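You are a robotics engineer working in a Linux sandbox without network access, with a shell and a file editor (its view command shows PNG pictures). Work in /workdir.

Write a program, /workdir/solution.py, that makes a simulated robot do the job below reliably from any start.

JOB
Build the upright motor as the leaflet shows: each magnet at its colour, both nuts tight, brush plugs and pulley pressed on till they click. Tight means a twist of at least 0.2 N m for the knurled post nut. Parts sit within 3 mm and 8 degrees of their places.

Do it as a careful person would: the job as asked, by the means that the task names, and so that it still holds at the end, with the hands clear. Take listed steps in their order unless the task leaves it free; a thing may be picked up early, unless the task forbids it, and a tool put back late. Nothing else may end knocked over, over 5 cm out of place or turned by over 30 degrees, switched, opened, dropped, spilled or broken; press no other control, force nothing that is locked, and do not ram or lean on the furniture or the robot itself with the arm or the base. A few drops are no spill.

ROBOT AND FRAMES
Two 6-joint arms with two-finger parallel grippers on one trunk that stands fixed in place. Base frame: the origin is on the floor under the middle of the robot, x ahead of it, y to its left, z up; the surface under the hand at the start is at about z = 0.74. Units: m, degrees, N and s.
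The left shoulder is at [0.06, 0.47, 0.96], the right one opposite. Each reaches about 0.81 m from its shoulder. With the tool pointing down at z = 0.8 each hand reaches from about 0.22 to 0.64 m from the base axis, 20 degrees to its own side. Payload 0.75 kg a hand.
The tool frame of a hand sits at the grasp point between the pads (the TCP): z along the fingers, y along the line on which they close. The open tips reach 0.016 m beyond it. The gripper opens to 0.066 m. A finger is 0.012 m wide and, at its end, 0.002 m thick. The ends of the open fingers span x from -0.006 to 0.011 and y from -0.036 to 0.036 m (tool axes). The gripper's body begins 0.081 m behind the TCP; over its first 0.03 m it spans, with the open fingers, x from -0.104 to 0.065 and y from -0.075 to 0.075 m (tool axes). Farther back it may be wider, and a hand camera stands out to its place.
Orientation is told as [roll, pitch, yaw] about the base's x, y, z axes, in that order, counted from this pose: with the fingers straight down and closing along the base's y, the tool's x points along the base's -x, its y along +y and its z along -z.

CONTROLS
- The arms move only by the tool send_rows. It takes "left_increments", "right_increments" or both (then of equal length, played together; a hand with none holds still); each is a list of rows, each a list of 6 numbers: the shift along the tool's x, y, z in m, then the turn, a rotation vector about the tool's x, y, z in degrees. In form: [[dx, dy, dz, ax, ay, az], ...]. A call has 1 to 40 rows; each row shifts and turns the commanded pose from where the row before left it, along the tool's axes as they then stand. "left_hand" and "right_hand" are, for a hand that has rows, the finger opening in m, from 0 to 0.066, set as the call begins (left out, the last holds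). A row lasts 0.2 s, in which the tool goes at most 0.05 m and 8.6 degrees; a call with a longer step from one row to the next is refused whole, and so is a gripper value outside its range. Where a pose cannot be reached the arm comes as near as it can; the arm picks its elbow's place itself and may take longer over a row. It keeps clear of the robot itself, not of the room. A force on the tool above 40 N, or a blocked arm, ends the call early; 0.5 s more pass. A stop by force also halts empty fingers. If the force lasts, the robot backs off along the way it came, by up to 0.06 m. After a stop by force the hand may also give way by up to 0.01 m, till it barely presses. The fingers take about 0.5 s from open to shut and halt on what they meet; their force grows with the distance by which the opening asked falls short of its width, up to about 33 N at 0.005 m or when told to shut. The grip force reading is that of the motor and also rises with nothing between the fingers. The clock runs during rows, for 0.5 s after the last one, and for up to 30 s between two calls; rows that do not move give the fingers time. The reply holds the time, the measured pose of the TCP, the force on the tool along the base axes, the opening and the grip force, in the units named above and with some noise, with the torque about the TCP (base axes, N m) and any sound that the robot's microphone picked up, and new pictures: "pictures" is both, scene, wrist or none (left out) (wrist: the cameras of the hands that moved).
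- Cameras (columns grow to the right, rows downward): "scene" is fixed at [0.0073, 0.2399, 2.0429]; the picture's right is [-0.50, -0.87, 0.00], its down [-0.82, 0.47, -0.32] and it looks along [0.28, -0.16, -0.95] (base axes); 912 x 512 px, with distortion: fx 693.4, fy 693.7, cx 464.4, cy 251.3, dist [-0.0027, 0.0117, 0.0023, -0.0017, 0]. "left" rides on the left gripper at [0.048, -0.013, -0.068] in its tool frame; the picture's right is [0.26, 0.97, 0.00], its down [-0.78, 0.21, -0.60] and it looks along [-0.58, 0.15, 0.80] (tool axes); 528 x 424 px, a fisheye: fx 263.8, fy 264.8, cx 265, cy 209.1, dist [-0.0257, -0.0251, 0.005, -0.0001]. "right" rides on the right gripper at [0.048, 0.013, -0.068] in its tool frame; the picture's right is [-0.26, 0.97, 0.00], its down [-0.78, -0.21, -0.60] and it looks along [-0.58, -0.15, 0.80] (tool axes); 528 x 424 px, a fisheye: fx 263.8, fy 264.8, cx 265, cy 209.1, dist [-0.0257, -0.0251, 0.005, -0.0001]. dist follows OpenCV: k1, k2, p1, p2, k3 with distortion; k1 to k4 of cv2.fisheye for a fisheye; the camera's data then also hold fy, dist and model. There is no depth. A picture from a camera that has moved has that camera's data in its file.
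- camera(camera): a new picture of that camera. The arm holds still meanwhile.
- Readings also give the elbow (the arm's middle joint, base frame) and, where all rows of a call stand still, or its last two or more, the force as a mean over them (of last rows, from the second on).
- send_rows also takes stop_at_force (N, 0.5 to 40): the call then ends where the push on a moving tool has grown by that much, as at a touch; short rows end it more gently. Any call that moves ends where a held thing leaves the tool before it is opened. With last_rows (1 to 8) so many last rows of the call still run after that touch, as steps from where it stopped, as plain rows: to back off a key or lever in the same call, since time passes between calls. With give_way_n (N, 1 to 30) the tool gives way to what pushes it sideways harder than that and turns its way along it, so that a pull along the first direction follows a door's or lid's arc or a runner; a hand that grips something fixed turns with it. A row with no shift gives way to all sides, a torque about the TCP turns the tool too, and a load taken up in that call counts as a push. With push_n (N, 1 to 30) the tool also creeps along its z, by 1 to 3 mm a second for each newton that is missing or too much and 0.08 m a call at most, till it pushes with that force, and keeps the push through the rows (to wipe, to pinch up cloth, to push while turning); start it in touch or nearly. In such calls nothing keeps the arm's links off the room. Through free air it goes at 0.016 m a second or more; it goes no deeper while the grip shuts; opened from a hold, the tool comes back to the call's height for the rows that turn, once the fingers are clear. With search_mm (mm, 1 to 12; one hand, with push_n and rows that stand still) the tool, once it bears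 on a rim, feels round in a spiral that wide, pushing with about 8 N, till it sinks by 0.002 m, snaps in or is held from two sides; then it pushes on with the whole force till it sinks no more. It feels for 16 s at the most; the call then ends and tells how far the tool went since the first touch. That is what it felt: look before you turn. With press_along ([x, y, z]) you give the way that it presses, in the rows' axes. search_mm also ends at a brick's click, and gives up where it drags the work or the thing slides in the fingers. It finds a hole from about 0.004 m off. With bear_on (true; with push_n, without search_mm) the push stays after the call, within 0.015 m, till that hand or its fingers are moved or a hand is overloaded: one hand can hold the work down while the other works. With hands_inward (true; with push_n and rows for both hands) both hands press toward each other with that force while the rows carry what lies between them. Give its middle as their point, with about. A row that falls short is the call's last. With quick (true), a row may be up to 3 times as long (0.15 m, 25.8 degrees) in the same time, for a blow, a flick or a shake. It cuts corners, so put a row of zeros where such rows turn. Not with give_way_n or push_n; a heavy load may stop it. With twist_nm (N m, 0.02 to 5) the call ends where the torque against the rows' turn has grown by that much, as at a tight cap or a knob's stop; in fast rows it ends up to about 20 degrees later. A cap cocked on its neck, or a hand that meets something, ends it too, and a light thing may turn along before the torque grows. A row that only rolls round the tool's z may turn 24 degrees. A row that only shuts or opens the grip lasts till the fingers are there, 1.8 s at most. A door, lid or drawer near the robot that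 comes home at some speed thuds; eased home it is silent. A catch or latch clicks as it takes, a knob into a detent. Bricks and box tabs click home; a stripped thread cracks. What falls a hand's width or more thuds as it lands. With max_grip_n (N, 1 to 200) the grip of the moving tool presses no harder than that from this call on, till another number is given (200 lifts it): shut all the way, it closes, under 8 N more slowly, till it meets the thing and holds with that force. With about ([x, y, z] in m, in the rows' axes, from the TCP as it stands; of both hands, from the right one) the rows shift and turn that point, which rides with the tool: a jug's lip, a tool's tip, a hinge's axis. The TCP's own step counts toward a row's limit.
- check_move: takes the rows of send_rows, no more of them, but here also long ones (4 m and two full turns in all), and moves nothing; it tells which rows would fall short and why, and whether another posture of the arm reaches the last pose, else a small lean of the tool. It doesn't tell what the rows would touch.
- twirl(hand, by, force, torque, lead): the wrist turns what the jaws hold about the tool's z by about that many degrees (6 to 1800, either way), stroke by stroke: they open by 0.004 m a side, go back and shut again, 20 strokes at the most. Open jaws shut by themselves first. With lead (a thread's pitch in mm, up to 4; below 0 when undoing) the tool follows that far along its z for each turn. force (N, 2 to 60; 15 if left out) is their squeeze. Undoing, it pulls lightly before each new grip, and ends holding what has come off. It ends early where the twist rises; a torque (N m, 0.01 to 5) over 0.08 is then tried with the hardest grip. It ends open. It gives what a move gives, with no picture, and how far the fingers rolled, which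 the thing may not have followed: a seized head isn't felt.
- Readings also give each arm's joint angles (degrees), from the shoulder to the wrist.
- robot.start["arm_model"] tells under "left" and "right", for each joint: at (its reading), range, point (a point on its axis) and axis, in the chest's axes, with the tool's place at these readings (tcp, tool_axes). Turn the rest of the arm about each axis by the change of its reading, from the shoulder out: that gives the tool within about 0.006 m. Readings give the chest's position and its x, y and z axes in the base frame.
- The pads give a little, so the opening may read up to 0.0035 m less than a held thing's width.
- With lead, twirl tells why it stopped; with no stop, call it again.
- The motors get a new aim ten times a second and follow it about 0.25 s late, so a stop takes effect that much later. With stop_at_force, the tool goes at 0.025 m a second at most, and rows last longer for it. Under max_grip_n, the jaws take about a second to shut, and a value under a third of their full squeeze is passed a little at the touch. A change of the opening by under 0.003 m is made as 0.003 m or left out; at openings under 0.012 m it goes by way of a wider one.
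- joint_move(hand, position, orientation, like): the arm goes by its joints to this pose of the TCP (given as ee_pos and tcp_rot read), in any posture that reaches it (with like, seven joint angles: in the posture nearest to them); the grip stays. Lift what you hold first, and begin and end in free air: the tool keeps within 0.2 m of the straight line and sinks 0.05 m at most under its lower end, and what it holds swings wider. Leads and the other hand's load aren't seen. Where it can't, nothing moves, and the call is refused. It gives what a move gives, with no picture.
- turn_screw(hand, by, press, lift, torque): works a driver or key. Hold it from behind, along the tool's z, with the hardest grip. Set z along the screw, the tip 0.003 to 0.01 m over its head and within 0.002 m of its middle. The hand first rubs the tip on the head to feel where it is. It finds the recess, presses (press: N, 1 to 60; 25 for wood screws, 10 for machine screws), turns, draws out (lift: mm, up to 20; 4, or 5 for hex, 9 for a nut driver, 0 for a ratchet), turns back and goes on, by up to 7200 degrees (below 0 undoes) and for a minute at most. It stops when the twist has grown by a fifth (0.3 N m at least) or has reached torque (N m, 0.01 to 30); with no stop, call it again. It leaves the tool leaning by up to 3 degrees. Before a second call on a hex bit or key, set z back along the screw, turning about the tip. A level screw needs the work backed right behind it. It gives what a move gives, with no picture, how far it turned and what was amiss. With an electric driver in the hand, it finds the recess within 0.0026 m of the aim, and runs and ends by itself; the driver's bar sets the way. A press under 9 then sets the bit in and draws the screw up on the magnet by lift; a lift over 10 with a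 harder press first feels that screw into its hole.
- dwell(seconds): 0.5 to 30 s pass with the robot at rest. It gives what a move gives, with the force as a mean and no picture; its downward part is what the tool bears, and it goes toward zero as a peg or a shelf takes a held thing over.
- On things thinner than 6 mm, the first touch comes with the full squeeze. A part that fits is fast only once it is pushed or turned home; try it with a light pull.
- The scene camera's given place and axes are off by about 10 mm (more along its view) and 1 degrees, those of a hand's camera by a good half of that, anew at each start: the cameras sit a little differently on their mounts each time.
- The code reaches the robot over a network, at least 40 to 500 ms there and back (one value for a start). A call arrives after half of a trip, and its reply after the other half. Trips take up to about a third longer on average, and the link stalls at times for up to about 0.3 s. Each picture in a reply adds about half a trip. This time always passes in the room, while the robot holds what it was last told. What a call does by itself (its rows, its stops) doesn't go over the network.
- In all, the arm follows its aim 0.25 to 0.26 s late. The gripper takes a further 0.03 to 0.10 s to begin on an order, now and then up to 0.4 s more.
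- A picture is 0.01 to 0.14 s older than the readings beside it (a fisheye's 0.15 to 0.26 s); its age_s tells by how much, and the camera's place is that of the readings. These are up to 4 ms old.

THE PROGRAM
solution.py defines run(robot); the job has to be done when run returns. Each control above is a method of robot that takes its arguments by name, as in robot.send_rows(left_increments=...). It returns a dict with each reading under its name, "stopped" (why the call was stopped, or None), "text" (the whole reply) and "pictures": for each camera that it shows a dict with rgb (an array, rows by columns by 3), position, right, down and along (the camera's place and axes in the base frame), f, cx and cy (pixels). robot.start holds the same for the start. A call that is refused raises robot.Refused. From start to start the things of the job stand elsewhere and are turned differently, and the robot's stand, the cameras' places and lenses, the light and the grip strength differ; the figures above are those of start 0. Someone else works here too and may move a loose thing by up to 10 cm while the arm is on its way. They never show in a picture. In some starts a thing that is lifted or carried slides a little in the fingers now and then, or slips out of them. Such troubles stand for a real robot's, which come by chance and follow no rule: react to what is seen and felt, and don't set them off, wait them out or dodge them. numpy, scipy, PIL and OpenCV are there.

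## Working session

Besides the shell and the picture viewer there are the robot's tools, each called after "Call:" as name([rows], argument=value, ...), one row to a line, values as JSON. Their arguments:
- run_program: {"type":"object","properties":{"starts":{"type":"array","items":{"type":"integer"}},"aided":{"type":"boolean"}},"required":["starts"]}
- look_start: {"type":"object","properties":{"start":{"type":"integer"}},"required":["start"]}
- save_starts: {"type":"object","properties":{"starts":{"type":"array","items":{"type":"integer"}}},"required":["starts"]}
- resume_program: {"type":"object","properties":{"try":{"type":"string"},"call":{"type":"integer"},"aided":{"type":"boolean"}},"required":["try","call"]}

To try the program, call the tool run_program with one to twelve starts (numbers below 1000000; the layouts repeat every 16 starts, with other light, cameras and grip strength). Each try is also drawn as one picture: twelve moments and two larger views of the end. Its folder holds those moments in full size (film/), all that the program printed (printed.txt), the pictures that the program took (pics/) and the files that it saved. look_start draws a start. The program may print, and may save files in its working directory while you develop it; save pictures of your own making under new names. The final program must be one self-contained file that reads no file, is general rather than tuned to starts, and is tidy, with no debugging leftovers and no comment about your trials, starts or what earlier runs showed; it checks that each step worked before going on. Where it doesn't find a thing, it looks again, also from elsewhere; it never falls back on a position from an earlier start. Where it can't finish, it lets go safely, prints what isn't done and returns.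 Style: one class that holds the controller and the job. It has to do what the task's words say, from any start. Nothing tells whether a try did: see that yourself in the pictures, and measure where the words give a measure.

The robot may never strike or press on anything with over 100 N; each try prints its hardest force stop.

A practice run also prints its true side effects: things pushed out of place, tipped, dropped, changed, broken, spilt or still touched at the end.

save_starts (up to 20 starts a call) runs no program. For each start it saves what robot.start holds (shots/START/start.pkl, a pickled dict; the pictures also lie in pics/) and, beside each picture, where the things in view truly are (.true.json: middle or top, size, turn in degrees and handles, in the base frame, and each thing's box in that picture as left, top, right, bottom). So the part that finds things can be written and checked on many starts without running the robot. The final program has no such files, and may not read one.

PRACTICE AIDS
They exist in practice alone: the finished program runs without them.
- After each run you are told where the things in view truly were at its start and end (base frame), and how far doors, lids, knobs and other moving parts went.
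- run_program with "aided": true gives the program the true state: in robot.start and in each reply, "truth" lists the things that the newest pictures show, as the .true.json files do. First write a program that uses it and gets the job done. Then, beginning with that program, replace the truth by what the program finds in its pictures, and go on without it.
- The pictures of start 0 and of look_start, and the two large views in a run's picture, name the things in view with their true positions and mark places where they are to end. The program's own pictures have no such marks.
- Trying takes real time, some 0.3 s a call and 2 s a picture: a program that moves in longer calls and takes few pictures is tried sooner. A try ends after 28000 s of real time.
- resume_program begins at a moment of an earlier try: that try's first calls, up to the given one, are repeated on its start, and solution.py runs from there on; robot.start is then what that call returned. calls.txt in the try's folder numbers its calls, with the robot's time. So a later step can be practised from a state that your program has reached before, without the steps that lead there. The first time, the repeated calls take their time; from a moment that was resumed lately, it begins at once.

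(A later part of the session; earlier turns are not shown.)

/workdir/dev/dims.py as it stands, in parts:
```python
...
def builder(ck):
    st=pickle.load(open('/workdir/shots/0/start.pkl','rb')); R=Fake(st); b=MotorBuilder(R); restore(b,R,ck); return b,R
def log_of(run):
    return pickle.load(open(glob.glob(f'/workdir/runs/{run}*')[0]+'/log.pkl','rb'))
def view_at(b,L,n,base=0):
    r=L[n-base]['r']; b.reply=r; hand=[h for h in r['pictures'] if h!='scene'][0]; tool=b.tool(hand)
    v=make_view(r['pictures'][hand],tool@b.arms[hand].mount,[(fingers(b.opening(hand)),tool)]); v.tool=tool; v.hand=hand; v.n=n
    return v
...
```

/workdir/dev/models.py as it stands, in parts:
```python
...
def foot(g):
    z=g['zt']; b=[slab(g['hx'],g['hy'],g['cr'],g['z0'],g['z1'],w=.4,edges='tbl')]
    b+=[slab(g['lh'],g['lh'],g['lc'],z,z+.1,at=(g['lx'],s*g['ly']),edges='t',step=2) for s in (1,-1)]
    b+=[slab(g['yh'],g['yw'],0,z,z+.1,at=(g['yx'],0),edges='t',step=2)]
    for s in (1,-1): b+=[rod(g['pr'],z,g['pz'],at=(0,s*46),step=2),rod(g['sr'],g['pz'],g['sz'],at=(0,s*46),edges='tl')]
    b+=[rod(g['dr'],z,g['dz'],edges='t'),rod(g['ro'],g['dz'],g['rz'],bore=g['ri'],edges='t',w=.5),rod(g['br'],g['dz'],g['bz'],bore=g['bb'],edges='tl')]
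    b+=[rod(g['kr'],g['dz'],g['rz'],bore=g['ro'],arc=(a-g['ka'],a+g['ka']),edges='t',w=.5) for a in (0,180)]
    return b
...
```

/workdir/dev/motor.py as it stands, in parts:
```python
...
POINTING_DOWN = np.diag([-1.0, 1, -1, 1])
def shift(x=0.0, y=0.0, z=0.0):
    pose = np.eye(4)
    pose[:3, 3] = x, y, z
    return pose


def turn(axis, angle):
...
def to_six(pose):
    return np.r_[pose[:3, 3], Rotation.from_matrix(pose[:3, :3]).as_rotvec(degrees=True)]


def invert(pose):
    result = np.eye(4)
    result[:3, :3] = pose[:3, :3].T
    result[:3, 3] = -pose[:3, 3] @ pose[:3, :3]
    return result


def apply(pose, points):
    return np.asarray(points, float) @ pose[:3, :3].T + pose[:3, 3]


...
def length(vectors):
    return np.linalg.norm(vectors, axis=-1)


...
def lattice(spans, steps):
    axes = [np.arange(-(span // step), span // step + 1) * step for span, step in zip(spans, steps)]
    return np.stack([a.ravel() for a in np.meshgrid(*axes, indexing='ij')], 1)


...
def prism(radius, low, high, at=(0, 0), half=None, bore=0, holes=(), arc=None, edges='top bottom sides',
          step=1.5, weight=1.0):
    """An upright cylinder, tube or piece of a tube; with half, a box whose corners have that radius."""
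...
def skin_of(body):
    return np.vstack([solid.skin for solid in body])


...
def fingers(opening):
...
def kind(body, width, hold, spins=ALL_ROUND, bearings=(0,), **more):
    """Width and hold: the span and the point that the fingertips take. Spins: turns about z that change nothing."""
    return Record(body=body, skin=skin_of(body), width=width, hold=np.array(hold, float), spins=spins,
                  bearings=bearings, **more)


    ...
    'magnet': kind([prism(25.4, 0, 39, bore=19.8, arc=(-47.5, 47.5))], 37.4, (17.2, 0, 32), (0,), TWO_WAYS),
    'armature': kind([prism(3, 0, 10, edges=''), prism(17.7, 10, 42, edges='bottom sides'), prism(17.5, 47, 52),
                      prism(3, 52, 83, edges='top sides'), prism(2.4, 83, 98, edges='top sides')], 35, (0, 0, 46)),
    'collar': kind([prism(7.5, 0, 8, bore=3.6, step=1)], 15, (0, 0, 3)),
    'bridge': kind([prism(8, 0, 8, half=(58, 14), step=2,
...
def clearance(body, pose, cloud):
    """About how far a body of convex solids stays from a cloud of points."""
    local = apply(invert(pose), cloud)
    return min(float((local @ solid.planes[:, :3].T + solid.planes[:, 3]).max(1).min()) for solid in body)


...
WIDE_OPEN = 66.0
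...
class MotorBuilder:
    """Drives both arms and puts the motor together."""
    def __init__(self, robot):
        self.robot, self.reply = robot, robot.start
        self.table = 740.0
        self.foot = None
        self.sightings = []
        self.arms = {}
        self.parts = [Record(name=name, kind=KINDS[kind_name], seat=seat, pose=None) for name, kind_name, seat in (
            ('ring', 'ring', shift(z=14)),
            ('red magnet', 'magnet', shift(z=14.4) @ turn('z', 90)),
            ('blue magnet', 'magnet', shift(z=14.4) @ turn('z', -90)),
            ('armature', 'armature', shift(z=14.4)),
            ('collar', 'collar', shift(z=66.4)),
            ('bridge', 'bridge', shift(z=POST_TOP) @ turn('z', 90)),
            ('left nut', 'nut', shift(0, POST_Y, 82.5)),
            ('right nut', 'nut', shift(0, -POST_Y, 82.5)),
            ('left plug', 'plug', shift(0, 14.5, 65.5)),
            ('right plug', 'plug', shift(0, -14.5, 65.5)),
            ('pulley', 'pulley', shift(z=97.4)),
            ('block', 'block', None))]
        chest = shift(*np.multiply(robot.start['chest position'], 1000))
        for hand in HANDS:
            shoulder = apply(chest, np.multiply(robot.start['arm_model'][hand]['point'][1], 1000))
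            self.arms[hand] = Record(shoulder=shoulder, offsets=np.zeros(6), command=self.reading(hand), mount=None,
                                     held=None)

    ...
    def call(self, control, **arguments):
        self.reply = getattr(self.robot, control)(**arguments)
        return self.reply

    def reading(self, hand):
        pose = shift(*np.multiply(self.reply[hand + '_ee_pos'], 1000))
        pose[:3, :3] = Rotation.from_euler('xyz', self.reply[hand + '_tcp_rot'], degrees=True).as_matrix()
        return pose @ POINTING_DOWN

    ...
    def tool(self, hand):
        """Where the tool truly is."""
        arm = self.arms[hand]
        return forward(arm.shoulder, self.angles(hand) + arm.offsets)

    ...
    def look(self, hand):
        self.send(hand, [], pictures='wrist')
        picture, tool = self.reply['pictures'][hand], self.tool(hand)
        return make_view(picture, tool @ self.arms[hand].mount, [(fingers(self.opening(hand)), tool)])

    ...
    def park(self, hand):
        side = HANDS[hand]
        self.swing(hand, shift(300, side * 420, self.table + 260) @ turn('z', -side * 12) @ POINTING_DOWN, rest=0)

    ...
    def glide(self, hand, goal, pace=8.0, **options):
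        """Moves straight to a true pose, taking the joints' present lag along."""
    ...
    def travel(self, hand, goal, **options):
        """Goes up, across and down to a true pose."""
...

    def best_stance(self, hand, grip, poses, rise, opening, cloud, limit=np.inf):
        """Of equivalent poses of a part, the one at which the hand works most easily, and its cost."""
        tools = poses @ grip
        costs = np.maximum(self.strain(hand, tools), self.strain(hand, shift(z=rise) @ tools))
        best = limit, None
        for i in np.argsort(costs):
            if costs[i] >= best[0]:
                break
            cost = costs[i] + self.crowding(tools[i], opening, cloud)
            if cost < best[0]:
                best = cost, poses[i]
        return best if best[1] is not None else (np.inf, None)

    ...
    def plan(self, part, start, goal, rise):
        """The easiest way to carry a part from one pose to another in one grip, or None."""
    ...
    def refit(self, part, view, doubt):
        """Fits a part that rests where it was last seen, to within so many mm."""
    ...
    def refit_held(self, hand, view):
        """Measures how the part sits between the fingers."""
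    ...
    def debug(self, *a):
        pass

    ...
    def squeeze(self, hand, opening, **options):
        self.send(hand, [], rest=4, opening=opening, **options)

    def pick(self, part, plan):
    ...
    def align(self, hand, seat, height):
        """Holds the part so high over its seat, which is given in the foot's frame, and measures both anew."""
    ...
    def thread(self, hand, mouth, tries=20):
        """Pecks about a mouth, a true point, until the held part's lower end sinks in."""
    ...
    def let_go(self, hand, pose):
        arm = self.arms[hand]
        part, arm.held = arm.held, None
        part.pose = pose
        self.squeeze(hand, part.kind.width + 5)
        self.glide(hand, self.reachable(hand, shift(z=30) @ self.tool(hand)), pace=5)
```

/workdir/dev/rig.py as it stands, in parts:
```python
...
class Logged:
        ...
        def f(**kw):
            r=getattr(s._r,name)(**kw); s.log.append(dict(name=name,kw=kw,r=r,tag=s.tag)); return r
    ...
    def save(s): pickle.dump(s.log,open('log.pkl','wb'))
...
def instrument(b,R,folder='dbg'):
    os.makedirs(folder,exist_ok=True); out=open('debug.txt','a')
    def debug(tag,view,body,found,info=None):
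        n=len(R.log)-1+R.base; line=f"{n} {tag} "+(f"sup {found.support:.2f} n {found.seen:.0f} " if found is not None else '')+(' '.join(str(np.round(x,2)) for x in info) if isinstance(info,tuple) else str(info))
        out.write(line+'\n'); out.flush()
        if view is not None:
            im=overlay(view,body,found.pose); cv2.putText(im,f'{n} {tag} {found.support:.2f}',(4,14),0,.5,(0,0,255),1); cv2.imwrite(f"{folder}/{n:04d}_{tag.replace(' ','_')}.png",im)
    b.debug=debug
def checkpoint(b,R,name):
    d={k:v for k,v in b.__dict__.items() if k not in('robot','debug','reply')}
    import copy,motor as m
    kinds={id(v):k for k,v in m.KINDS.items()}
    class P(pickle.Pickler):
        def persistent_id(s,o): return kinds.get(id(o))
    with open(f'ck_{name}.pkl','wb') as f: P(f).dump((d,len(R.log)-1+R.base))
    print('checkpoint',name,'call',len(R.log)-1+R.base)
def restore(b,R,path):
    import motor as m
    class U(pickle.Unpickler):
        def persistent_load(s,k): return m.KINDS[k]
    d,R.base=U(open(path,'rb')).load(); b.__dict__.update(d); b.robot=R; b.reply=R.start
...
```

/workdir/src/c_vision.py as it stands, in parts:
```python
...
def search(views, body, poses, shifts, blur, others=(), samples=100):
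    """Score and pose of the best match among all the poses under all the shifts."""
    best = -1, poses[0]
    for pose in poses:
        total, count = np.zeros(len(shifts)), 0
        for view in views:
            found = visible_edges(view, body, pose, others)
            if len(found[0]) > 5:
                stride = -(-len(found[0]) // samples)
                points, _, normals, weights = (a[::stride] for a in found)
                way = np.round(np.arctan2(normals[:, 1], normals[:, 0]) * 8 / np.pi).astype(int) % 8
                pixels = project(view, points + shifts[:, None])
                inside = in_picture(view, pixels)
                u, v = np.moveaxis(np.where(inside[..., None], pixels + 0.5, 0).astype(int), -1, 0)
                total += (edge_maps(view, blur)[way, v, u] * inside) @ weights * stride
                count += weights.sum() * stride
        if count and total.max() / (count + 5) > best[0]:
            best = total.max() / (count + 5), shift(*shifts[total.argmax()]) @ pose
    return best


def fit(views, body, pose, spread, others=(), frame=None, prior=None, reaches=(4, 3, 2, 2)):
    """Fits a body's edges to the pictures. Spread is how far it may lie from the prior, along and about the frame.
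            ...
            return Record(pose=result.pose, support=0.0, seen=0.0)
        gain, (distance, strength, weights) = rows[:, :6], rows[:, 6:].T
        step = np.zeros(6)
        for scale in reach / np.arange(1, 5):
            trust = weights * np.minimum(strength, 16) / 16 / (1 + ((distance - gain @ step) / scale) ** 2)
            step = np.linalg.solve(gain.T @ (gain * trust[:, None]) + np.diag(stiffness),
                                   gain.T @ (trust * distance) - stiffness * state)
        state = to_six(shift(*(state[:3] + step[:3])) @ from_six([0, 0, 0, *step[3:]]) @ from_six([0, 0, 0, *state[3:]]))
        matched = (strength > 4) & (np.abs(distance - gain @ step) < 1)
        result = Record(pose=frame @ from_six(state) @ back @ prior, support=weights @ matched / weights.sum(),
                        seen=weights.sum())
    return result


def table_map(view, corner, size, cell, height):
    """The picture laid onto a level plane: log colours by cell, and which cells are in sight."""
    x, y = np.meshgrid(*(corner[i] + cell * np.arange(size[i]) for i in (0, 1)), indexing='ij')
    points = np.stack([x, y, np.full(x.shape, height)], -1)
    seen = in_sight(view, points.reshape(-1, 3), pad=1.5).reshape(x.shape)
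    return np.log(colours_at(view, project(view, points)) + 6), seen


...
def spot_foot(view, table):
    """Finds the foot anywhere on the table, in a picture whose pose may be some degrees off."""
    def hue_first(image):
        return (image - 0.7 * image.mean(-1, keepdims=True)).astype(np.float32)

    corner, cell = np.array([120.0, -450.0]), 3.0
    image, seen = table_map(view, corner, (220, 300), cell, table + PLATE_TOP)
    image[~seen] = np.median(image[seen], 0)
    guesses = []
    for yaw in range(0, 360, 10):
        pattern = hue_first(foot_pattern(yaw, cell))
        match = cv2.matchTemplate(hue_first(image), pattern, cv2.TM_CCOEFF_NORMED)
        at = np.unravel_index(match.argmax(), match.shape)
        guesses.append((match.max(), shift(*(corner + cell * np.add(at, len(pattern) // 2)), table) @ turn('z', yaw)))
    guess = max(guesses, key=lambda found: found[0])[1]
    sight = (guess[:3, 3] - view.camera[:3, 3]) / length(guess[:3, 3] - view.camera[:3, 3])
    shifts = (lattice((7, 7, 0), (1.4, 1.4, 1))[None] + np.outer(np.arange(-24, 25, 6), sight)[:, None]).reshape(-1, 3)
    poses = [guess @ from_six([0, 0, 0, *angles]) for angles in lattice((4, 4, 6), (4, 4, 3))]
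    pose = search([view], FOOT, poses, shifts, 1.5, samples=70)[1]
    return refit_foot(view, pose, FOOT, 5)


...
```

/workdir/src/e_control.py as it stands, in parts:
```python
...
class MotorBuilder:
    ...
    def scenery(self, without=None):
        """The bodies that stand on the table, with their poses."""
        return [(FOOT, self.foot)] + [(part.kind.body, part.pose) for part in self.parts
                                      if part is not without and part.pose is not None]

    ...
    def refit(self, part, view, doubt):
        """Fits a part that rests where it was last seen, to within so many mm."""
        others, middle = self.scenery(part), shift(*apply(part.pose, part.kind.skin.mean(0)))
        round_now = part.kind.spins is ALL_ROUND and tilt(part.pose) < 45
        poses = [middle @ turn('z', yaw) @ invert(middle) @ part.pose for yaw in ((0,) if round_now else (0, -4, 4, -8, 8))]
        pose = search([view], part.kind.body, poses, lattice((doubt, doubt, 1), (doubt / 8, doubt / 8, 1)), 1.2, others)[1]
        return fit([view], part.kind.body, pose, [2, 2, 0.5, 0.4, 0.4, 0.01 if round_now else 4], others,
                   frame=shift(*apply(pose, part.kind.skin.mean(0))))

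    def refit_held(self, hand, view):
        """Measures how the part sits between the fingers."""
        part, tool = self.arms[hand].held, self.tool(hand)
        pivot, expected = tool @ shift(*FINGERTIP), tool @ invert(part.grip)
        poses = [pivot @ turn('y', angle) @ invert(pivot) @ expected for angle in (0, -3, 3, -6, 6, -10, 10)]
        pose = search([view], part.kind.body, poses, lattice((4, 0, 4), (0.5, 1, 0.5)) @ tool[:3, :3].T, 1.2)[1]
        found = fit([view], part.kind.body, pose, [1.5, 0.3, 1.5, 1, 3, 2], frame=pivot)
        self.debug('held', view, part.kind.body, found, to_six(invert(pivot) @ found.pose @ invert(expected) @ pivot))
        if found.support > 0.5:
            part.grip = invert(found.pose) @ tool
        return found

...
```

View /workdir/v/a.png

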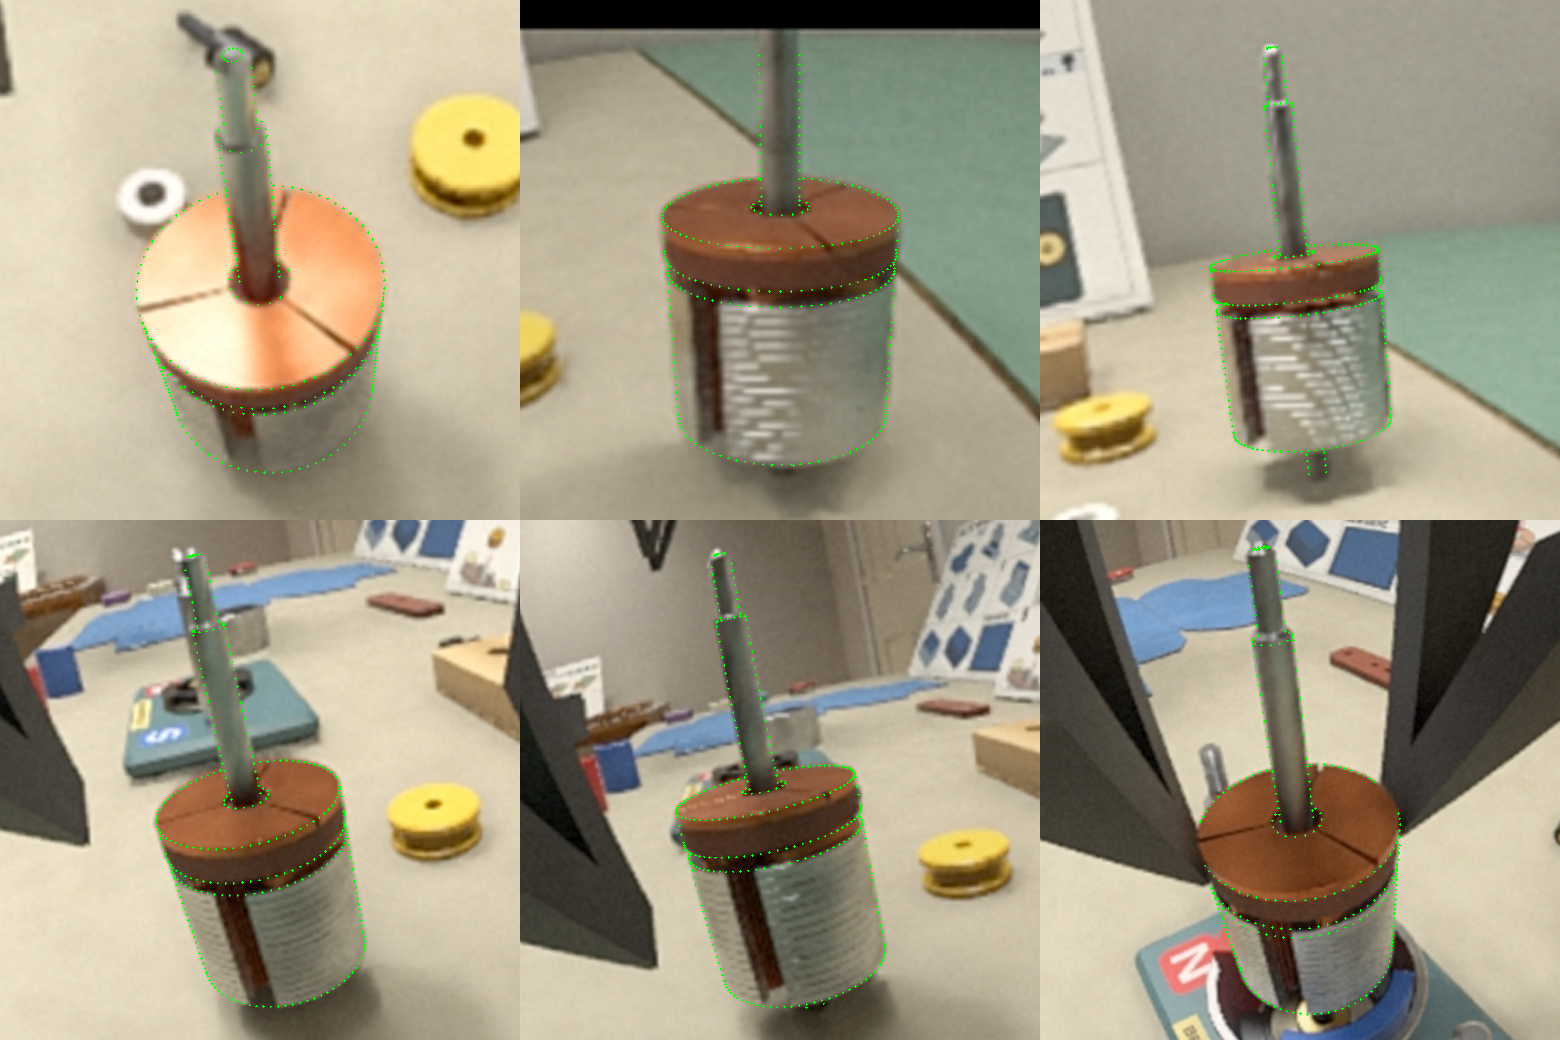

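```bash
cd /workdir && python3 - <<'EOF'
s=open('src/d_parts.py').read()
a=s.index("    'armature'"); b=s.index("    'collar'")
s=s[:a]+"""    'armature': kind([prism(2, 0, 12.8, edges='sides'), prism(17.8, 12.8, 41.3), prism(18, 44.1, 51.2),
                      prism(4.4, 51.2, 51.7, edges='top'), prism(2.9, 51.2, 85, edges='top sides', step=1),
                      prism(1.9, 85, 96.5, edges='sides', step=1), prism(1.05, 96.5, 98, edges='top')], 36, (0, 0, 45)),
"""+s[b:]
open('src/d_parts.py','w').write(s)
EOF
./build; cat > solution.py <<'EOF'
import sys; sys.path.insert(0,'/workdir/dev')
from rig import *
from motor import *
def run(robot):
    R=Logged(robot); b=MotorBuilder(R); instrument(b,R)
    try:
        restore(b,R,'/workdir/runs/016_start0/ck_armature held.pkl'); R.base=106
        h='right'; p=b.arms[h].held; b.arms[h].command=b.reading(h)
        v=b.look(h); b.refit_held(h,v)
        def at(): return to_six(invert(b.foot)@b.tool(h)@invert(p.grip))
        print(at())
        for k in range(2):
            down=-b.reading(h)[2,:3]
            r=b.call('send_rows',right_increments=[[0]*6]*3,push_n=8,search_mm=4,press_along=down.tolist())
            print(r['text'][:150], r['stopped'], r['time_s'], r['right_wrist_force'],[l for l in r['text'].split('\n') if 'joint' not in l and not l.startswith('left') and not l.startswith('right') and 'chest' not in l]); print(at())
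            b.arms[h].command=b.reading(h); v=b.look(h); b.refit_held(h,v); print(at())
            if at()[2]<21: break
    finally: R.save()
EOF
```

```text
(no output)
```

Call:
resume_program(try="016_start0", call=106, aided=true)

```text
start 0: the program ran to its end; ended at 295 s after 5 calls; force stops 0; side effects: e2 armature is still touched; picture: runs/017_start0/film.png
truly, at the start (base frame, m): steel yoke ring middle [0.431, 0.235, 0.756], turned 164.0 degrees; red magnet middle [0.285, 0.132, 0.759], turned 174.0 degrees; blue magnet middle [0.29, 0.217, 0.759], turned -110.0 degrees; copper armature middle [0.4, -0.154, 0.789], turned 65.0 degrees; white thrust collar middle [0.383, -0.1, 0.744], turned -161.0 degrees; brown bearing bridge middle [0.582, 0.254, 0.744], turned -86.0 degrees; knurled post nut middle [0.24, -0.024, 0.746], turned -50.0 degrees; knurled post nut middle [0.289, -0.122, 0.746], turned 43.0 degrees; black brush plug middle [0.552, 0.074, 0.746], turned 16.0 degrees; black brush plug middle [0.405, -0.055, 0.746], turned 123.0 degrees; yellow drive pulley middle [0.454, -0.106, 0.746], turned -49.0 degrees; motor foot middle [0.4, 0.06, 0.786], turned -90.0 degrees; blue mailer right inner wall middle [0.377, 0.386, 0.741], turned to 0.0 degrees (shut 90.0, open 0.0); drilled parts block middle [0.535, -0.04, 0.751], turned -90.0 degrees; blue mailer right wall top middle [0.377, 0.42, 0.741], turned to 0.0 degrees (shut 90.0, open 0.0); blue mailer right outer wall middle [0.377, 0.455, 0.741], turned to 0.0 degrees (shut 90.0, open 0.0)
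truly, at the end (base frame, m): steel yoke ring middle [0.4, 0.062, 0.772], turned 134.0 degrees; red magnet middle [0.4, 0.081, 0.777], turned 91.0 degrees; blue magnet middle [0.399, 0.043, 0.777], turned -91.0 degrees; copper armature middle [0.403, 0.071, 0.811], turned 46.0 degrees; white thrust collar middle [0.383, -0.1, 0.744], turned -161.0 degrees; brown bearing bridge middle [0.582, 0.254, 0.744], turned -86.0 degrees; knurled post nut middle [0.24, -0.024, 0.746], turned -50.0 degrees; knurled post nut middle [0.289, -0.122, 0.746], turned 43.0 degrees; black brush plug middle [0.552, 0.074, 0.746], turned 16.0 degrees; black brush plug middle [0.405, -0.055, 0.746], turned 123.0 degrees; yellow drive pulley middle [0.454, -0.106, 0.746], turned -49.0 degrees; motor foot middle [0.4, 0.06, 0.786], turned -90.0 degrees; drilled parts block middle [0.535, -0.04, 0.751], turned -90.0 degrees; blue mailer right front ear middle [0.285, 0.463, 0.741], turned to -0.0 degrees (shut 90.0, open 0.0); blue mailer right wall top middle [0.377, 0.42, 0.741], turned to 0.0 degrees (shut 90.0, open 0.0); blue mailer right outer wall middle [0.377, 0.455, 0.741], turned to 0.0 degrees (shut 90.0, open 0.0)
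truly, parts that move: blue mailer right inner wall turns from 90 (shut) to 0 (open) degrees: 0 at the start, 0 to 0 on the way, 0 at the end; blue mailer right wall top turns from 90 (shut) to 0 (open) degrees: 0 at the start, 0 to 0 on the way, 0 at the end; blue mailer right outer wall turns from 90 (shut) to 0 (open) degrees: 0 at the start, 0 to 0 on the way, 0 at the end; blue mailer right front ear turns from 90 (shut) to 0 (open) degrees: -0 at the start, -0 to -0 on the way, -0 at the end; blue mailer right back ear turns from 90 (shut) to 0 (open) degrees: 0 at the start, 0 to 0 on the way, 0 at the end
[-3.75 -6.22 23.46 -5.35  8.83 74.38]
time_s: 275.9
left_ee_pos: [0.3117, 0.4245, 0.9987]
left_tcp_rot: [2.1, -1.8, -13.0]
left_wrist_force: [0.1, -0.8, -0.4]
left_mean force: [0.62, -0.13 None 275.9 [5.2, 10.3, 7.6] ['time_s: 275.9', 'the right tool went since the first touch: [0.0013, 0.0036, -0.0027]']
[-0.04  2.26 18.81 -4.29  6.94 74.42]
[-0.77 -0.28 22.6  -6.48  9.64 74.59]
time_s: 294.0
left_ee_pos: [0.3117, 0.4245, 0.9988]
left_tcp_rot: [2.1, -1.9, -13.0]
left_wrist_force: [0.7, -0.4, -0.9]
left_mean force: [0.39, -0.06 None 294.0 [7.8, 11.8, 5.1] ['time_s: 294.0', 'the right tool went since the first touch: [0.0012, 0.0035, -0.0025]']
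[ 0.47  3.74 20.2  -6.36  9.46 74.72]
[-0.24  1.35 22.26 -7.72 10.99 74.78]
```

```bash
cd /workdir && cat runs/017_start0/debug.txt; ./show 017 held
```

```text
107 held sup 0.62 n 330 [ 1.15  0.05  0.59 -0.05  2.51  0.05]
109 held sup 0.76 n 327 [-1.24  0.21 -3.16  0.02  3.23 -0.29]
111 held sup 0.66 n 326 [ 0.4   0.19 -2.01  0.09  1.89 -0.19]
```

View /workdir/v/a.png

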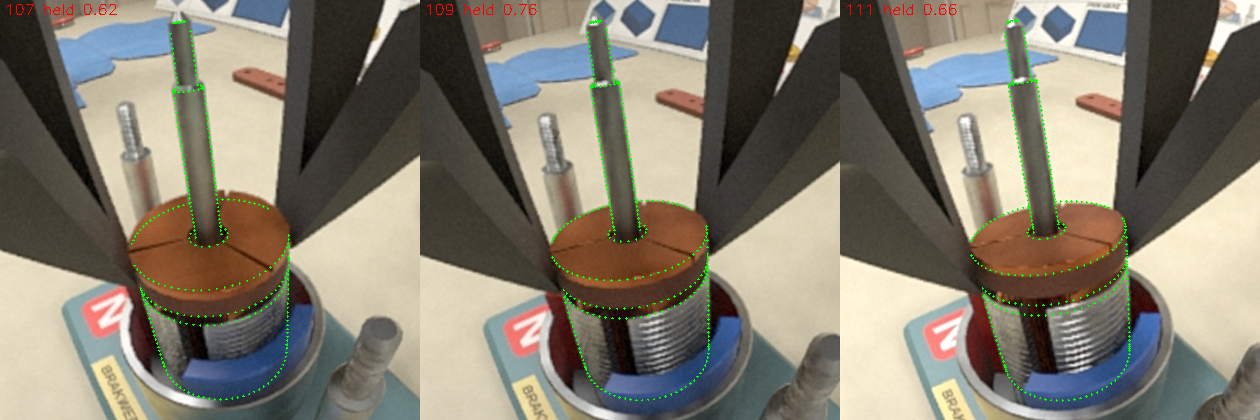

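```bash
cd /workdir
python3 - <<'EOF'
s=open('src/c_vision.py').read()
s=s.replace('''    """Score and pose of the best match among all the poses under all the shifts."""
    best = -1, poses[0]
''','''    """Each of the poses under the shift that matches the pictures best, the best match first."""
    matches = []
''')
s=s.replace('''        if count and total.max() / (count + 5) > best[0]:
            best = total.max() / (count + 5), shift(*shifts[total.argmax()]) @ pose
    return best
''','''        matches.append((total.max() / (count + 5), shift(*shifts[total.argmax()]) @ pose))
    return [pose for _, pose in sorted(matches, key=lambda match: -match[0])]
''')
s=s.replace("        matched = (strength > 4) & (np.abs(distance - gain @ step) < 1)\n","        matched = (strength > 4) * np.exp(-((distance - gain @ step) / 1.1) ** 4)\n")
s=s.replace('''def table_map(''','''def best_fit(views, body, poses, spread, others=(), **options):
    return max((fit(views, body, pose, spread, others, **options) for pose in poses),
               key=lambda found: found.support * found.seen / (found.seen + 10))


def table_map(''')
s=s.replace("samples=70)[1]","samples=70)[0]").replace("1.2, others)[1]","1.2, others)[0]")
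open('src/c_vision.py','w').write(s)
s=open('src/e_control.py').read()
s=s.replace("1.2, others)[1]","1.2, others)[0]")
s=s.replace('''        poses = [pivot @ turn('y', angle) @ invert(pivot) @ expected for angle in (0, -3, 3, -6, 6, -10, 10)]
        pose = search([view], part.kind.body, poses, lattice((4, 0, 4), (0.5, 1, 0.5)) @ tool[:3, :3].T, 1.2)[1]
        found = fit([view], part.kind.body, pose, [1.5, 0.3, 1.5, 1, 3, 2], frame=pivot)
''','''        poses = [pivot @ turn('y', angle) @ invert(pivot) @ expected for angle in range(-12, 13, 2)]
        poses = search([view], part.kind.body, poses, lattice((4, 1, 4), (0.5, 0.5, 0.5)) @ tool[:3, :3].T, 1.0)
        found = best_fit([view], part.kind.body, [expected, *poses[:4]], [1.5, 0.5, 1.5, 1.5, 3, 2],
                         [(body, pose) for body, pose in self.scenery(part)[1:]], frame=pivot)
''')
open('src/e_control.py','w').write(s)
EOF
./build; cat > /tmp/t.py <<'EOF'
from dims import *
b,R=builder('/workdir/runs/016_start0/ck_armature held.pkl'); L=log_of('016'); h='right'; p=b.arms[h].held
g0=p.grip.copy(); b.debug=lambda tag,v,body,f,info: print(tag,round(f.support,2),info)
for n in (94,99,102,106):
    v=view_at(b,L,n,83); p.grip=g0; t=time.time(); b.refit_held(h,v); print(time.time()-t,to_six(invert(b.foot)@b.tool(h)@invert(p.grip)))
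EOF
./py /tmp/t.py
```

```text
held 0.81 [ 0.86  0.23 -0.75  0.6  -2.81 -0.4 ]
0.2883720397949219 [  -8.   -217.64    9.98   -1.18    0.98   96.48]
held 0.86 [ 0.91  0.25 -0.71  0.49 -2.84 -0.48]
0.2807347774505615 [ 0.45  1.33 48.99  1.46 -2.94 75.55]
held 0.85 [ 0.91  0.24 -0.74  0.55 -2.79 -0.35]
0.2813265323638916 [-0.15  0.22 47.91 -1.96  2.64 74.68]
held 0.81 [ 0.88  0.24 -0.72  0.57 -3.1  -0.31]
0.27808570861816406 [-2.1  -1.68 24.41 -2.35  3.54 74.61]
```

```bash
cd /workdir && cp runs/016_start0/solution.py solution.py
```

```text
(no output)
```

Call:
resume_program(try="015_start0", call=83, aided=true)

```text
start 0: the program ran to its end; ended at 451 s after 106 calls; force stops 0; side effects: e2 bridge is still touched; picture: runs/018_start0/film.png
truly, at the start (base frame, m): steel yoke ring middle [0.431, 0.235, 0.756], turned 164.0 degrees; red magnet middle [0.285, 0.132, 0.759], turned 174.0 degrees; blue magnet middle [0.29, 0.217, 0.759], turned -110.0 degrees; copper armature middle [0.4, -0.154, 0.789], turned 65.0 degrees; white thrust collar middle [0.383, -0.1, 0.744], turned -161.0 degrees; brown bearing bridge middle [0.582, 0.254, 0.744], turned -86.0 degrees; knurled post nut middle [0.24, -0.024, 0.746], turned -50.0 degrees; knurled post nut middle [0.289, -0.122, 0.746], turned 43.0 degrees; black brush plug middle [0.552, 0.074, 0.746], turned 16.0 degrees; black brush plug middle [0.405, -0.055, 0.746], turned 123.0 degrees; yellow drive pulley middle [0.454, -0.106, 0.746], turned -49.0 degrees; motor foot middle [0.4, 0.06, 0.786], turned -90.0 degrees; blue mailer right inner wall middle [0.377, 0.386, 0.741], turned to 0.0 degrees (shut 90.0, open 0.0); drilled parts block middle [0.535, -0.04, 0.751],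 turned -90.0 degrees; blue mailer right wall top middle [0.377, 0.42, 0.741], turned to 0.0 degrees (shut 90.0, open 0.0); blue mailer right outer wall middle [0.377, 0.455, 0.741], turned to 0.0 degrees (shut 90.0, open 0.0)
truly, at the end (base frame, m): steel yoke ring middle [0.4, 0.06, 0.77], turned 135.0 degrees; red magnet middle [0.4, 0.079, 0.776], turned 89.0 degrees; blue magnet middle [0.4, 0.042, 0.776], turned -90.0 degrees; copper armature middle [0.4, 0.06, 0.804], turned 45.0 degrees; brown bearing bridge middle [0.4, 0.06, 0.824], turned -90.0 degrees; knurled post nut middle [0.24, -0.024, 0.746], turned -50.0 degrees; knurled post nut middle [0.289, -0.122, 0.746], turned 43.0 degrees; black brush plug middle [0.552, 0.074, 0.746], turned 16.0 degrees; black brush plug middle [0.405, -0.055, 0.746], turned 123.0 degrees; yellow drive pulley middle [0.454, -0.106, 0.746], turned -49.0 degrees; motor foot middle [0.4, 0.06, 0.786], turned -90.0 degrees; drilled parts block middle [0.535, -0.04, 0.751], turned -90.0 degrees; blue mailer right inner wall middle [0.377, 0.386, 0.741], turned to 0.0 degrees (shut 90.0, open 0.0); leaflet middle [0.753, 0.083, 0.873], turned -84.0 degrees; yellow panel plug middle [0.54, -0.502, 0.746], turned -90.0 degrees; blue mailer right wall top middle [0.377, 0.42, 0.741], turned to 0.0 degrees (shut 90.0, open 0.0)
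truly, parts that move: blue mailer right inner wall turns from 90 (shut) to 0 (open) degrees: 0 at the start, 0 to 0 on the way, 0 at the end; blue mailer right wall top turns from 90 (shut) to 0 (open) degrees: 0 at the start, 0 to 0 on the way, 0 at the end; blue mailer right outer wall turns from 90 (shut) to 0 (open) degrees: 0 at the start, 0 to 0 on the way, 0 at the end; blue mailer right front ear turns from 90 (shut) to 0 (open) degrees: -0 at the start, -0 to -0 on the way, -0 at the end; blue mailer right back ear turns from 90 (shut) to 0 (open) degrees: 0 at the start, 0 to 0 on the way, 0 at the end; blue mailer right lid wing turns from 90 (shut) to 0 (open) degrees: 0 at the start, 0 to 0 on the way, 0 at the end
armature right 20 1.8926697827660033
checkpoint armature held call 98
True
True
down [-2.34  0.33 -0.21 -0.23  0.09  0.14] [-5.8, -10.3, 4.6]
checkpoint armature call 122
collar right 20 4.865787181405357
checkpoint collar held call 140
True
True
down [ 0.01  0.44 -0.46  0.04  0.02 -0.11] [0.9, 1.7, 2.4]
checkpoint collar call 155
bridge left 5 0.4504469495271127
checkpoint bridge held call 169
True
True
down [ 0.12 -0.02  0.69  0.3   0.08  0.09] [2.2, -2.6, 6.4]
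checkpoint bridge call 189
```

```bash
cd /workdir; cat runs/018_start0/debug.txt; ./show 018 011 012 013 014 015 016 017 018; ls runs/018_start0/dbg | tr '\n' ' '; ./show 018 0122 0129 0133 0138 0143 0155 016 0173 0189
```

```text
87 pick sup 0.81 n 293 [ 0.66 -0.1  -0.66 -0.14  0.34  0.  ]
92 pick sup 0.77 n 317 [ 0.24 -0.02  0.01 -0.14 -0.17 -0.  ]
93 at grasp [-1.1  -0.6   1.04  0.06  0.08 -0.04]
94 shut 35.0 32.6
96 held sup 0.79 n 331 [-0.37 -0.02 -0.33  0.15  0.04 -0.09]
100 held sup 0.85 n 329 [ 1.07  0.06  2.98  0.02 -0.28  0.02]
100 foot sup 0.82 n 283 [ 0.35  0.87 -0.16 -0.2  -0.07  0.01]
104 held sup 0.86 n 329 [ 0.04  0.01 -0.05  0.    0.03  0.  ]
104 foot sup 0.82 n 285 [-0.21  0.07 -0.04  0.04  0.01 -0.04]
105 peck [0. 0.] [ 0.62  0.32 -3.88] [-0.1  1.6  0.1]
108 held sup 0.84 n 303 [-0.1  -0.01  0.12  0.01 -0.16 -0.01]
109 peck [0. 0.] [ 0.81  1.41 -0.58] [1.1 2.9 5.2]
110 peck [0. 0.] [-0.2  -0.34 -0.55] [-0.4 -1.   5.1]
111 peck [0.25 0.25] [ 0.   -0.23 -0.55] [-1.  -1.4  5.2]
112 peck [-0.25  0.75] [ 0.3   0.37 -0.55] [0.7 0.4 6.7]
113 peck [-0.75  0.5 ] [ 0.45  0.43 -0.57] [1.3 1.3 6.2]
114 peck [-0.75  0.5 ] [-0.71  0.36 -0.56] [-0.5 -1.2  5.7]
115 peck [ 0.75 -0.75] [-0.22  0.08 -0.64] [1.4 0.7 5.9]
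116 peck [ 0.75 -0.75] [ 0.5   0.18 -0.74] [1.5 1.9 6.2]
117 peck [ 0.5 -1. ] [-0.39 -1.61 -3.93] [0.7 1.7 1.3]
122 placed sup 0.78 n 313 [-0.92  0.24  0.99 -0.18 -0.51 -0.  ]
126 pick sup 0.85 n 114 [ 1.09 -1.64 -1.25  0.07  0.09 -0.  ]
135 pick sup 0.74 n 118 [ 2.32 -0.03 -0.93  0.07  0.15 -0.  ]
136 at grasp [ 1.3  -0.47 -2.33  0.19  0.08 -0.03]
137 shut 13.2 32.9
139 held sup 0.88 n 76 [ 0.27 -0.01 -2.36  0.11  3.41 -0.09]
144 held sup 0.88 n 76 [-0.12 -0.    0.32  0.21  0.33 -0.16]
144 foot sup 0.88 n 268 [ 0.03 -0.57 -0.32 -0.   -0.03 -0.04]
145 held sup 0.90 n 76 [-0.28 -0.09  0.43  0.06 -0.72  0.02]
145 foot sup 0.84 n 267 [-0.16  0.17  0.14 -0.03  0.03  0.  ]
146 peck [0. 0.] [ 0.24  0.51 -3.7 ] [1.2 1.3 1.9]
149 held sup 0.86 n 63 [ 0.21  0.01 -0.26 -0.08  0.49  0.06]
150 peck [0. 0.] [ 0.47  0.77 -3.13] [1.  1.2 2.7]
155 placed sup 0.71 n 63 [ 0.95 -0.17 -0.99 -0.11  0.   -0.  ]
159 pick sup 0.95 n 232 [-0.45  0.32  1.91  0.01  0.54  0.19]
164 pick sup 0.96 n 223 [-0.32 -0.23  0.22 -0.02  0.06 -0.01]
165 at grasp [-1.3  -1.64  0.85  0.4   0.06  0.09]
166 shut 27.4 32.8
168 held sup 0.95 n 208 [-0.1  -2.64  0.12  0.49 -0.13 -0.02]
175 held sup 0.87 n 209 [-0.08 -0.07  0.22  1.42 -0.2  -0.1 ]
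175 foot sup 0.93 n 103 [-0.37 -0.58  0.08  0.07 -0.67  0.14]
179 held sup 0.91 n 209 [-0.32  0.06  0.33 -0.74  0.    0.02]
179 foot sup 0.91 n 119 [ 0.27 -0.01 -0.26 -0.24  0.22 -0.02]
180 peck [0. 0.] [-0.62 -0.61 -3.91] [ 0.9 -0.4  2.3]
183 held sup 0.82 n 200 [ 0.21 -0.01 -0.29  0.02  0.1  -0.03]
184 peck [0. 0.] [-0.09 -0.15 -8.97] [-0.3 -1.1  2.7]
189 placed sup 0.48 n 182 [ 1.24 -0.11  0.97 -0.01  0.16  0.49]
0087_pick.png 0092_pick.png 0096_held.png 0100_foot.png 0100_held.png 0104_foot.png 0104_held.png 0108_held.png 0122_placed.png 0126_pick.png 0135_pick.png 0139_held.png 0144_foot.png 0144_held.png 0145_foot.png 0145_held.png 0149_held.png 0155_placed.png 0159_pick.png 0164_pick.png 0168_held.png 0175_foot.png 0175_held.png 0179_foot.png 0179_held.png 0183_held.png 0189_placed.png 
```

View /workdir/v/a.png

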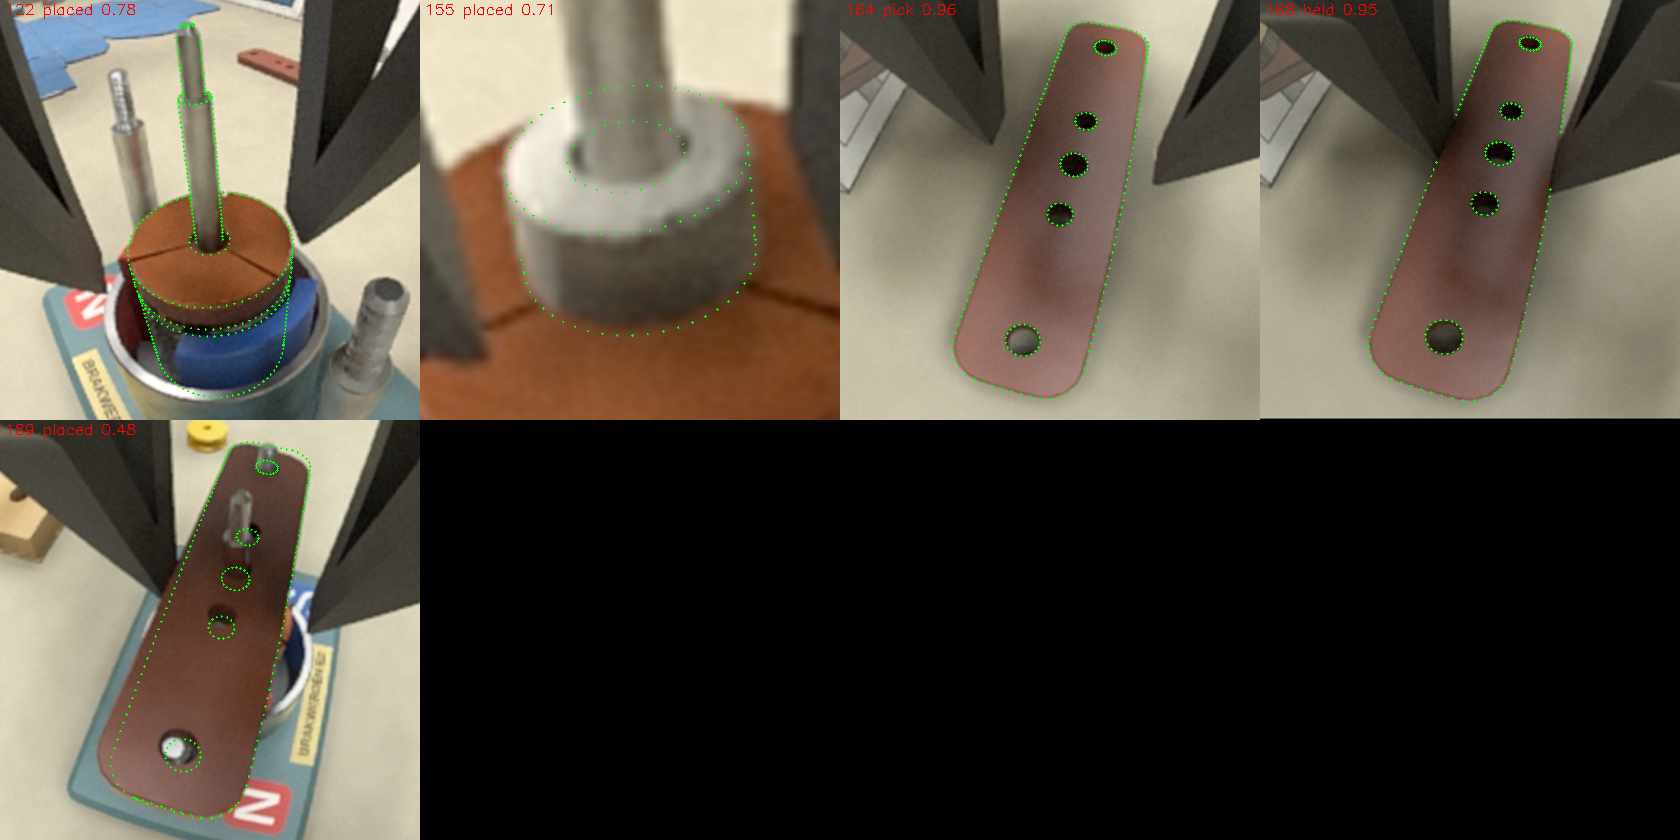

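```bash
cd /workdir
python3 - <<'EOF'
s=open('src/e_control.py').read()
s=s.replace("shift(z=14.4) @ turn('z', 90)","shift(z=16.7) @ turn('z', 90)").replace("shift(z=14.4) @ turn('z', -90)","shift(z=16.7) @ turn('z', -90)").replace("'armature', shift(z=14.4)","'armature', shift(z=15)")
s=s.replace('''        self.squeeze(hand, part.kind.width + 5)
''','''        self.squeeze(hand, self.free_opening(self.tool(hand), part))
''')
s=s.replace('''    def best_stance(''','''    def free_opening(self, tool, part):
        """How wide the fingers can open round a part without coming near anything else."""
        cloud = np.vstack([apply(pose, skin_of(body)) for body, pose in self.scenery(part)])
        openings = [min(part.kind.width + spare, WIDE_OPEN) for spare in (26, 20, 15, 11, 8)]
        return max(openings, key=lambda opening: min(clearance(fingers(opening), tool, cloud), 4))

    def best_stance(''')
open('src/e_control.py','w').write(s)
EOF
./build; cat > solution.py <<'EOF'
import sys; sys.path.insert(0,'/workdir/dev')
from rig import *
from motor import *
def notes(r): return [l for l in r['text'].split('\n') if not l.startswith(('left_','right_','chest'))]
def run(robot):
    R=Logged(robot); b=MotorBuilder(R); instrument(b,R)
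    try:
        restore(b,R,'/workdir/runs/018_start0/ck_bridge held.pkl')
        h='left'; p=b.arms[h].held; seat=min([p.seat,p.seat@turn('z',180)],key=lambda s:length(to_six(invert(b.foot@s@p.grip)@b.tool(h))[3:]))
        b.align(h,seat,43)
        def at(): return to_six(invert(b.foot)@b.tool(h)@invert(p.grip))
        for k,mouth in enumerate((38.5,17.5)):
            if k: b.glide(h,shift(z=mouth+3+74.5-at()[2])@b.tool(h),pace=3)
            print(b.thread(h,apply(b.foot@seat,[0,0,mouth]),10))
        b.glide(h,shift(z=74.5-3-at()[2])@b.tool(h),pace=3); print('down',at(),b.reply[h+'_wrist_force'])
        b.let_go(h,b.foot@seat); v=b.look(h); f=b.refit(p,v,3); b.debug('placed',v,p.kind.body,f,to_six(invert(p.pose)@f.pose))
        checkpoint(b,R,'bridge')
        p=b.parts[6]; p.pose=b.parts[6].pose
        pl=b.plan(p,p.pose,b.foot@p.seat,30); h=pl.hand; print(h,pl.lean,pl.cost)
        pl.grip=shift(*p.kind.hold)@POINTING_DOWN@shift(-1,0,-16)
        b.park('left' if h=='right' else 'right')
        seat=invert(b.foot)@pl.goal
        if not b.pick(p,pl): return
        b.travel(h,shift(z=22)@b.foot@seat@p.grip)
        b.align(h,seat,15)
        checkpoint(b,R,'nut held')
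        print(b.thread(h,apply(b.foot@seat,[0,0,9.5]),6), at()); b.look(h)
    finally: R.save()
EOF
```

```text
(no output)
```

Call:
resume_program(try="018_start0", call=169, aided=true)

```text
start 0: the program ran to its end; ended at 503 s after 41 calls; force stops 0; side effects: e2 collar on the floor; e2 nut0 is still touched; picture: runs/019_start0/film.png
truly, at the start (base frame, m): steel yoke ring middle [0.431, 0.235, 0.756], turned 164.0 degrees; red magnet middle [0.285, 0.132, 0.759], turned 174.0 degrees; blue magnet middle [0.29, 0.217, 0.759], turned -110.0 degrees; copper armature middle [0.4, -0.154, 0.789], turned 65.0 degrees; white thrust collar middle [0.383, -0.1, 0.744], turned -161.0 degrees; brown bearing bridge middle [0.582, 0.254, 0.744], turned -86.0 degrees; knurled post nut middle [0.24, -0.024, 0.746], turned -50.0 degrees; knurled post nut middle [0.289, -0.122, 0.746], turned 43.0 degrees; black brush plug middle [0.552, 0.074, 0.746], turned 16.0 degrees; black brush plug middle [0.405, -0.055, 0.746], turned 123.0 degrees; yellow drive pulley middle [0.454, -0.106, 0.746], turned -49.0 degrees; motor foot middle [0.4, 0.06, 0.786], turned -90.0 degrees; blue mailer right inner wall middle [0.377, 0.386, 0.741], turned to 0.0 degrees (shut 90.0, open 0.0); drilled parts block middle [0.535, -0.04, 0.751], turned -90.0 degrees; blue mailer right wall top middle [0.377, 0.42, 0.741], turned to 0.0 degrees (shut 90.0, open 0.0); blue mailer right outer wall middle [0.377, 0.455, 0.741], turned to 0.0 degrees (shut 90.0, open 0.0)
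truly, at the end (base frame, m): steel yoke ring middle [0.399, 0.06, 0.77], turned 132.0 degrees; red magnet middle [0.401, 0.079, 0.777], turned 86.0 degrees; blue magnet middle [0.4, 0.04, 0.777], turned -89.0 degrees; copper armature middle [0.387, 0.059, 0.81], turned 57.0 degrees; brown bearing bridge middle [0.4, 0.06, 0.824], turned -90.0 degrees; knurled post nut middle [0.4, 0.106, 0.837], turned -30.0 degrees; knurled post nut middle [0.289, -0.122, 0.746], turned 43.0 degrees; black brush plug middle [0.405, -0.055, 0.746], turned 123.0 degrees; yellow drive pulley middle [0.454, -0.106, 0.746], turned -49.0 degrees; motor foot middle [0.4, 0.06, 0.786], turned -90.0 degrees; drilled parts block middle [0.535, -0.04, 0.751], turned -90.0 degrees; blue mailer right inner wall middle [0.377, 0.386, 0.741], turned to 0.0 degrees (shut 90.0, open 0.0); blue mailer right wall top middle [0.377, 0.42, 0.741], turned to 0.0 degrees (shut 90.0, open 0.0); leaflet middle [0.753, 0.083, 0.873], turned -84.0 degrees; yellow panel plug middle [0.54, -0.502, 0.746], turned -90.0 degrees; blue mailer right outer wall middle [0.377, 0.455, 0.741], turned to 0.0 degrees (shut 90.0, open 0.0)
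truly, parts that move: blue mailer right inner wall turns from 90 (shut) to 0 (open) degrees: 0 at the start, 0 to 0 on the way, 0 at the end; blue mailer right wall top turns from 90 (shut) to 0 (open) degrees: 0 at the start, 0 to 0 on the way, 0 at the end; blue mailer right outer wall turns from 90 (shut) to 0 (open) degrees: 0 at the start, 0 to 0 on the way, 0 at the end; blue mailer right front ear turns from 90 (shut) to 0 (open) degrees: -0 at the start, -0 to -0 on the way, -0 at the end; blue mailer right back ear turns from 90 (shut) to 0 (open) degrees: 0 at the start, 0 to 0 on the way, 0 at the end; blue mailer right lid wing turns from 90 (shut) to 0 (open) degrees: 0 at the start, 0 to 0 on the way, 0 at the end
   settle [ 0.84 -1.28  3.24  0.15  0.28  0.38]
True
True
down [  1.3   -1.08  78.62  -0.43   0.94 -89.94] [0.3, -0.9, 13.1]
checkpoint bridge call 188
left 0 0.64263613338927
checkpoint nut held call 208
True [  0.96  45.34  88.7   -0.49  -0.19 -44.71]
```

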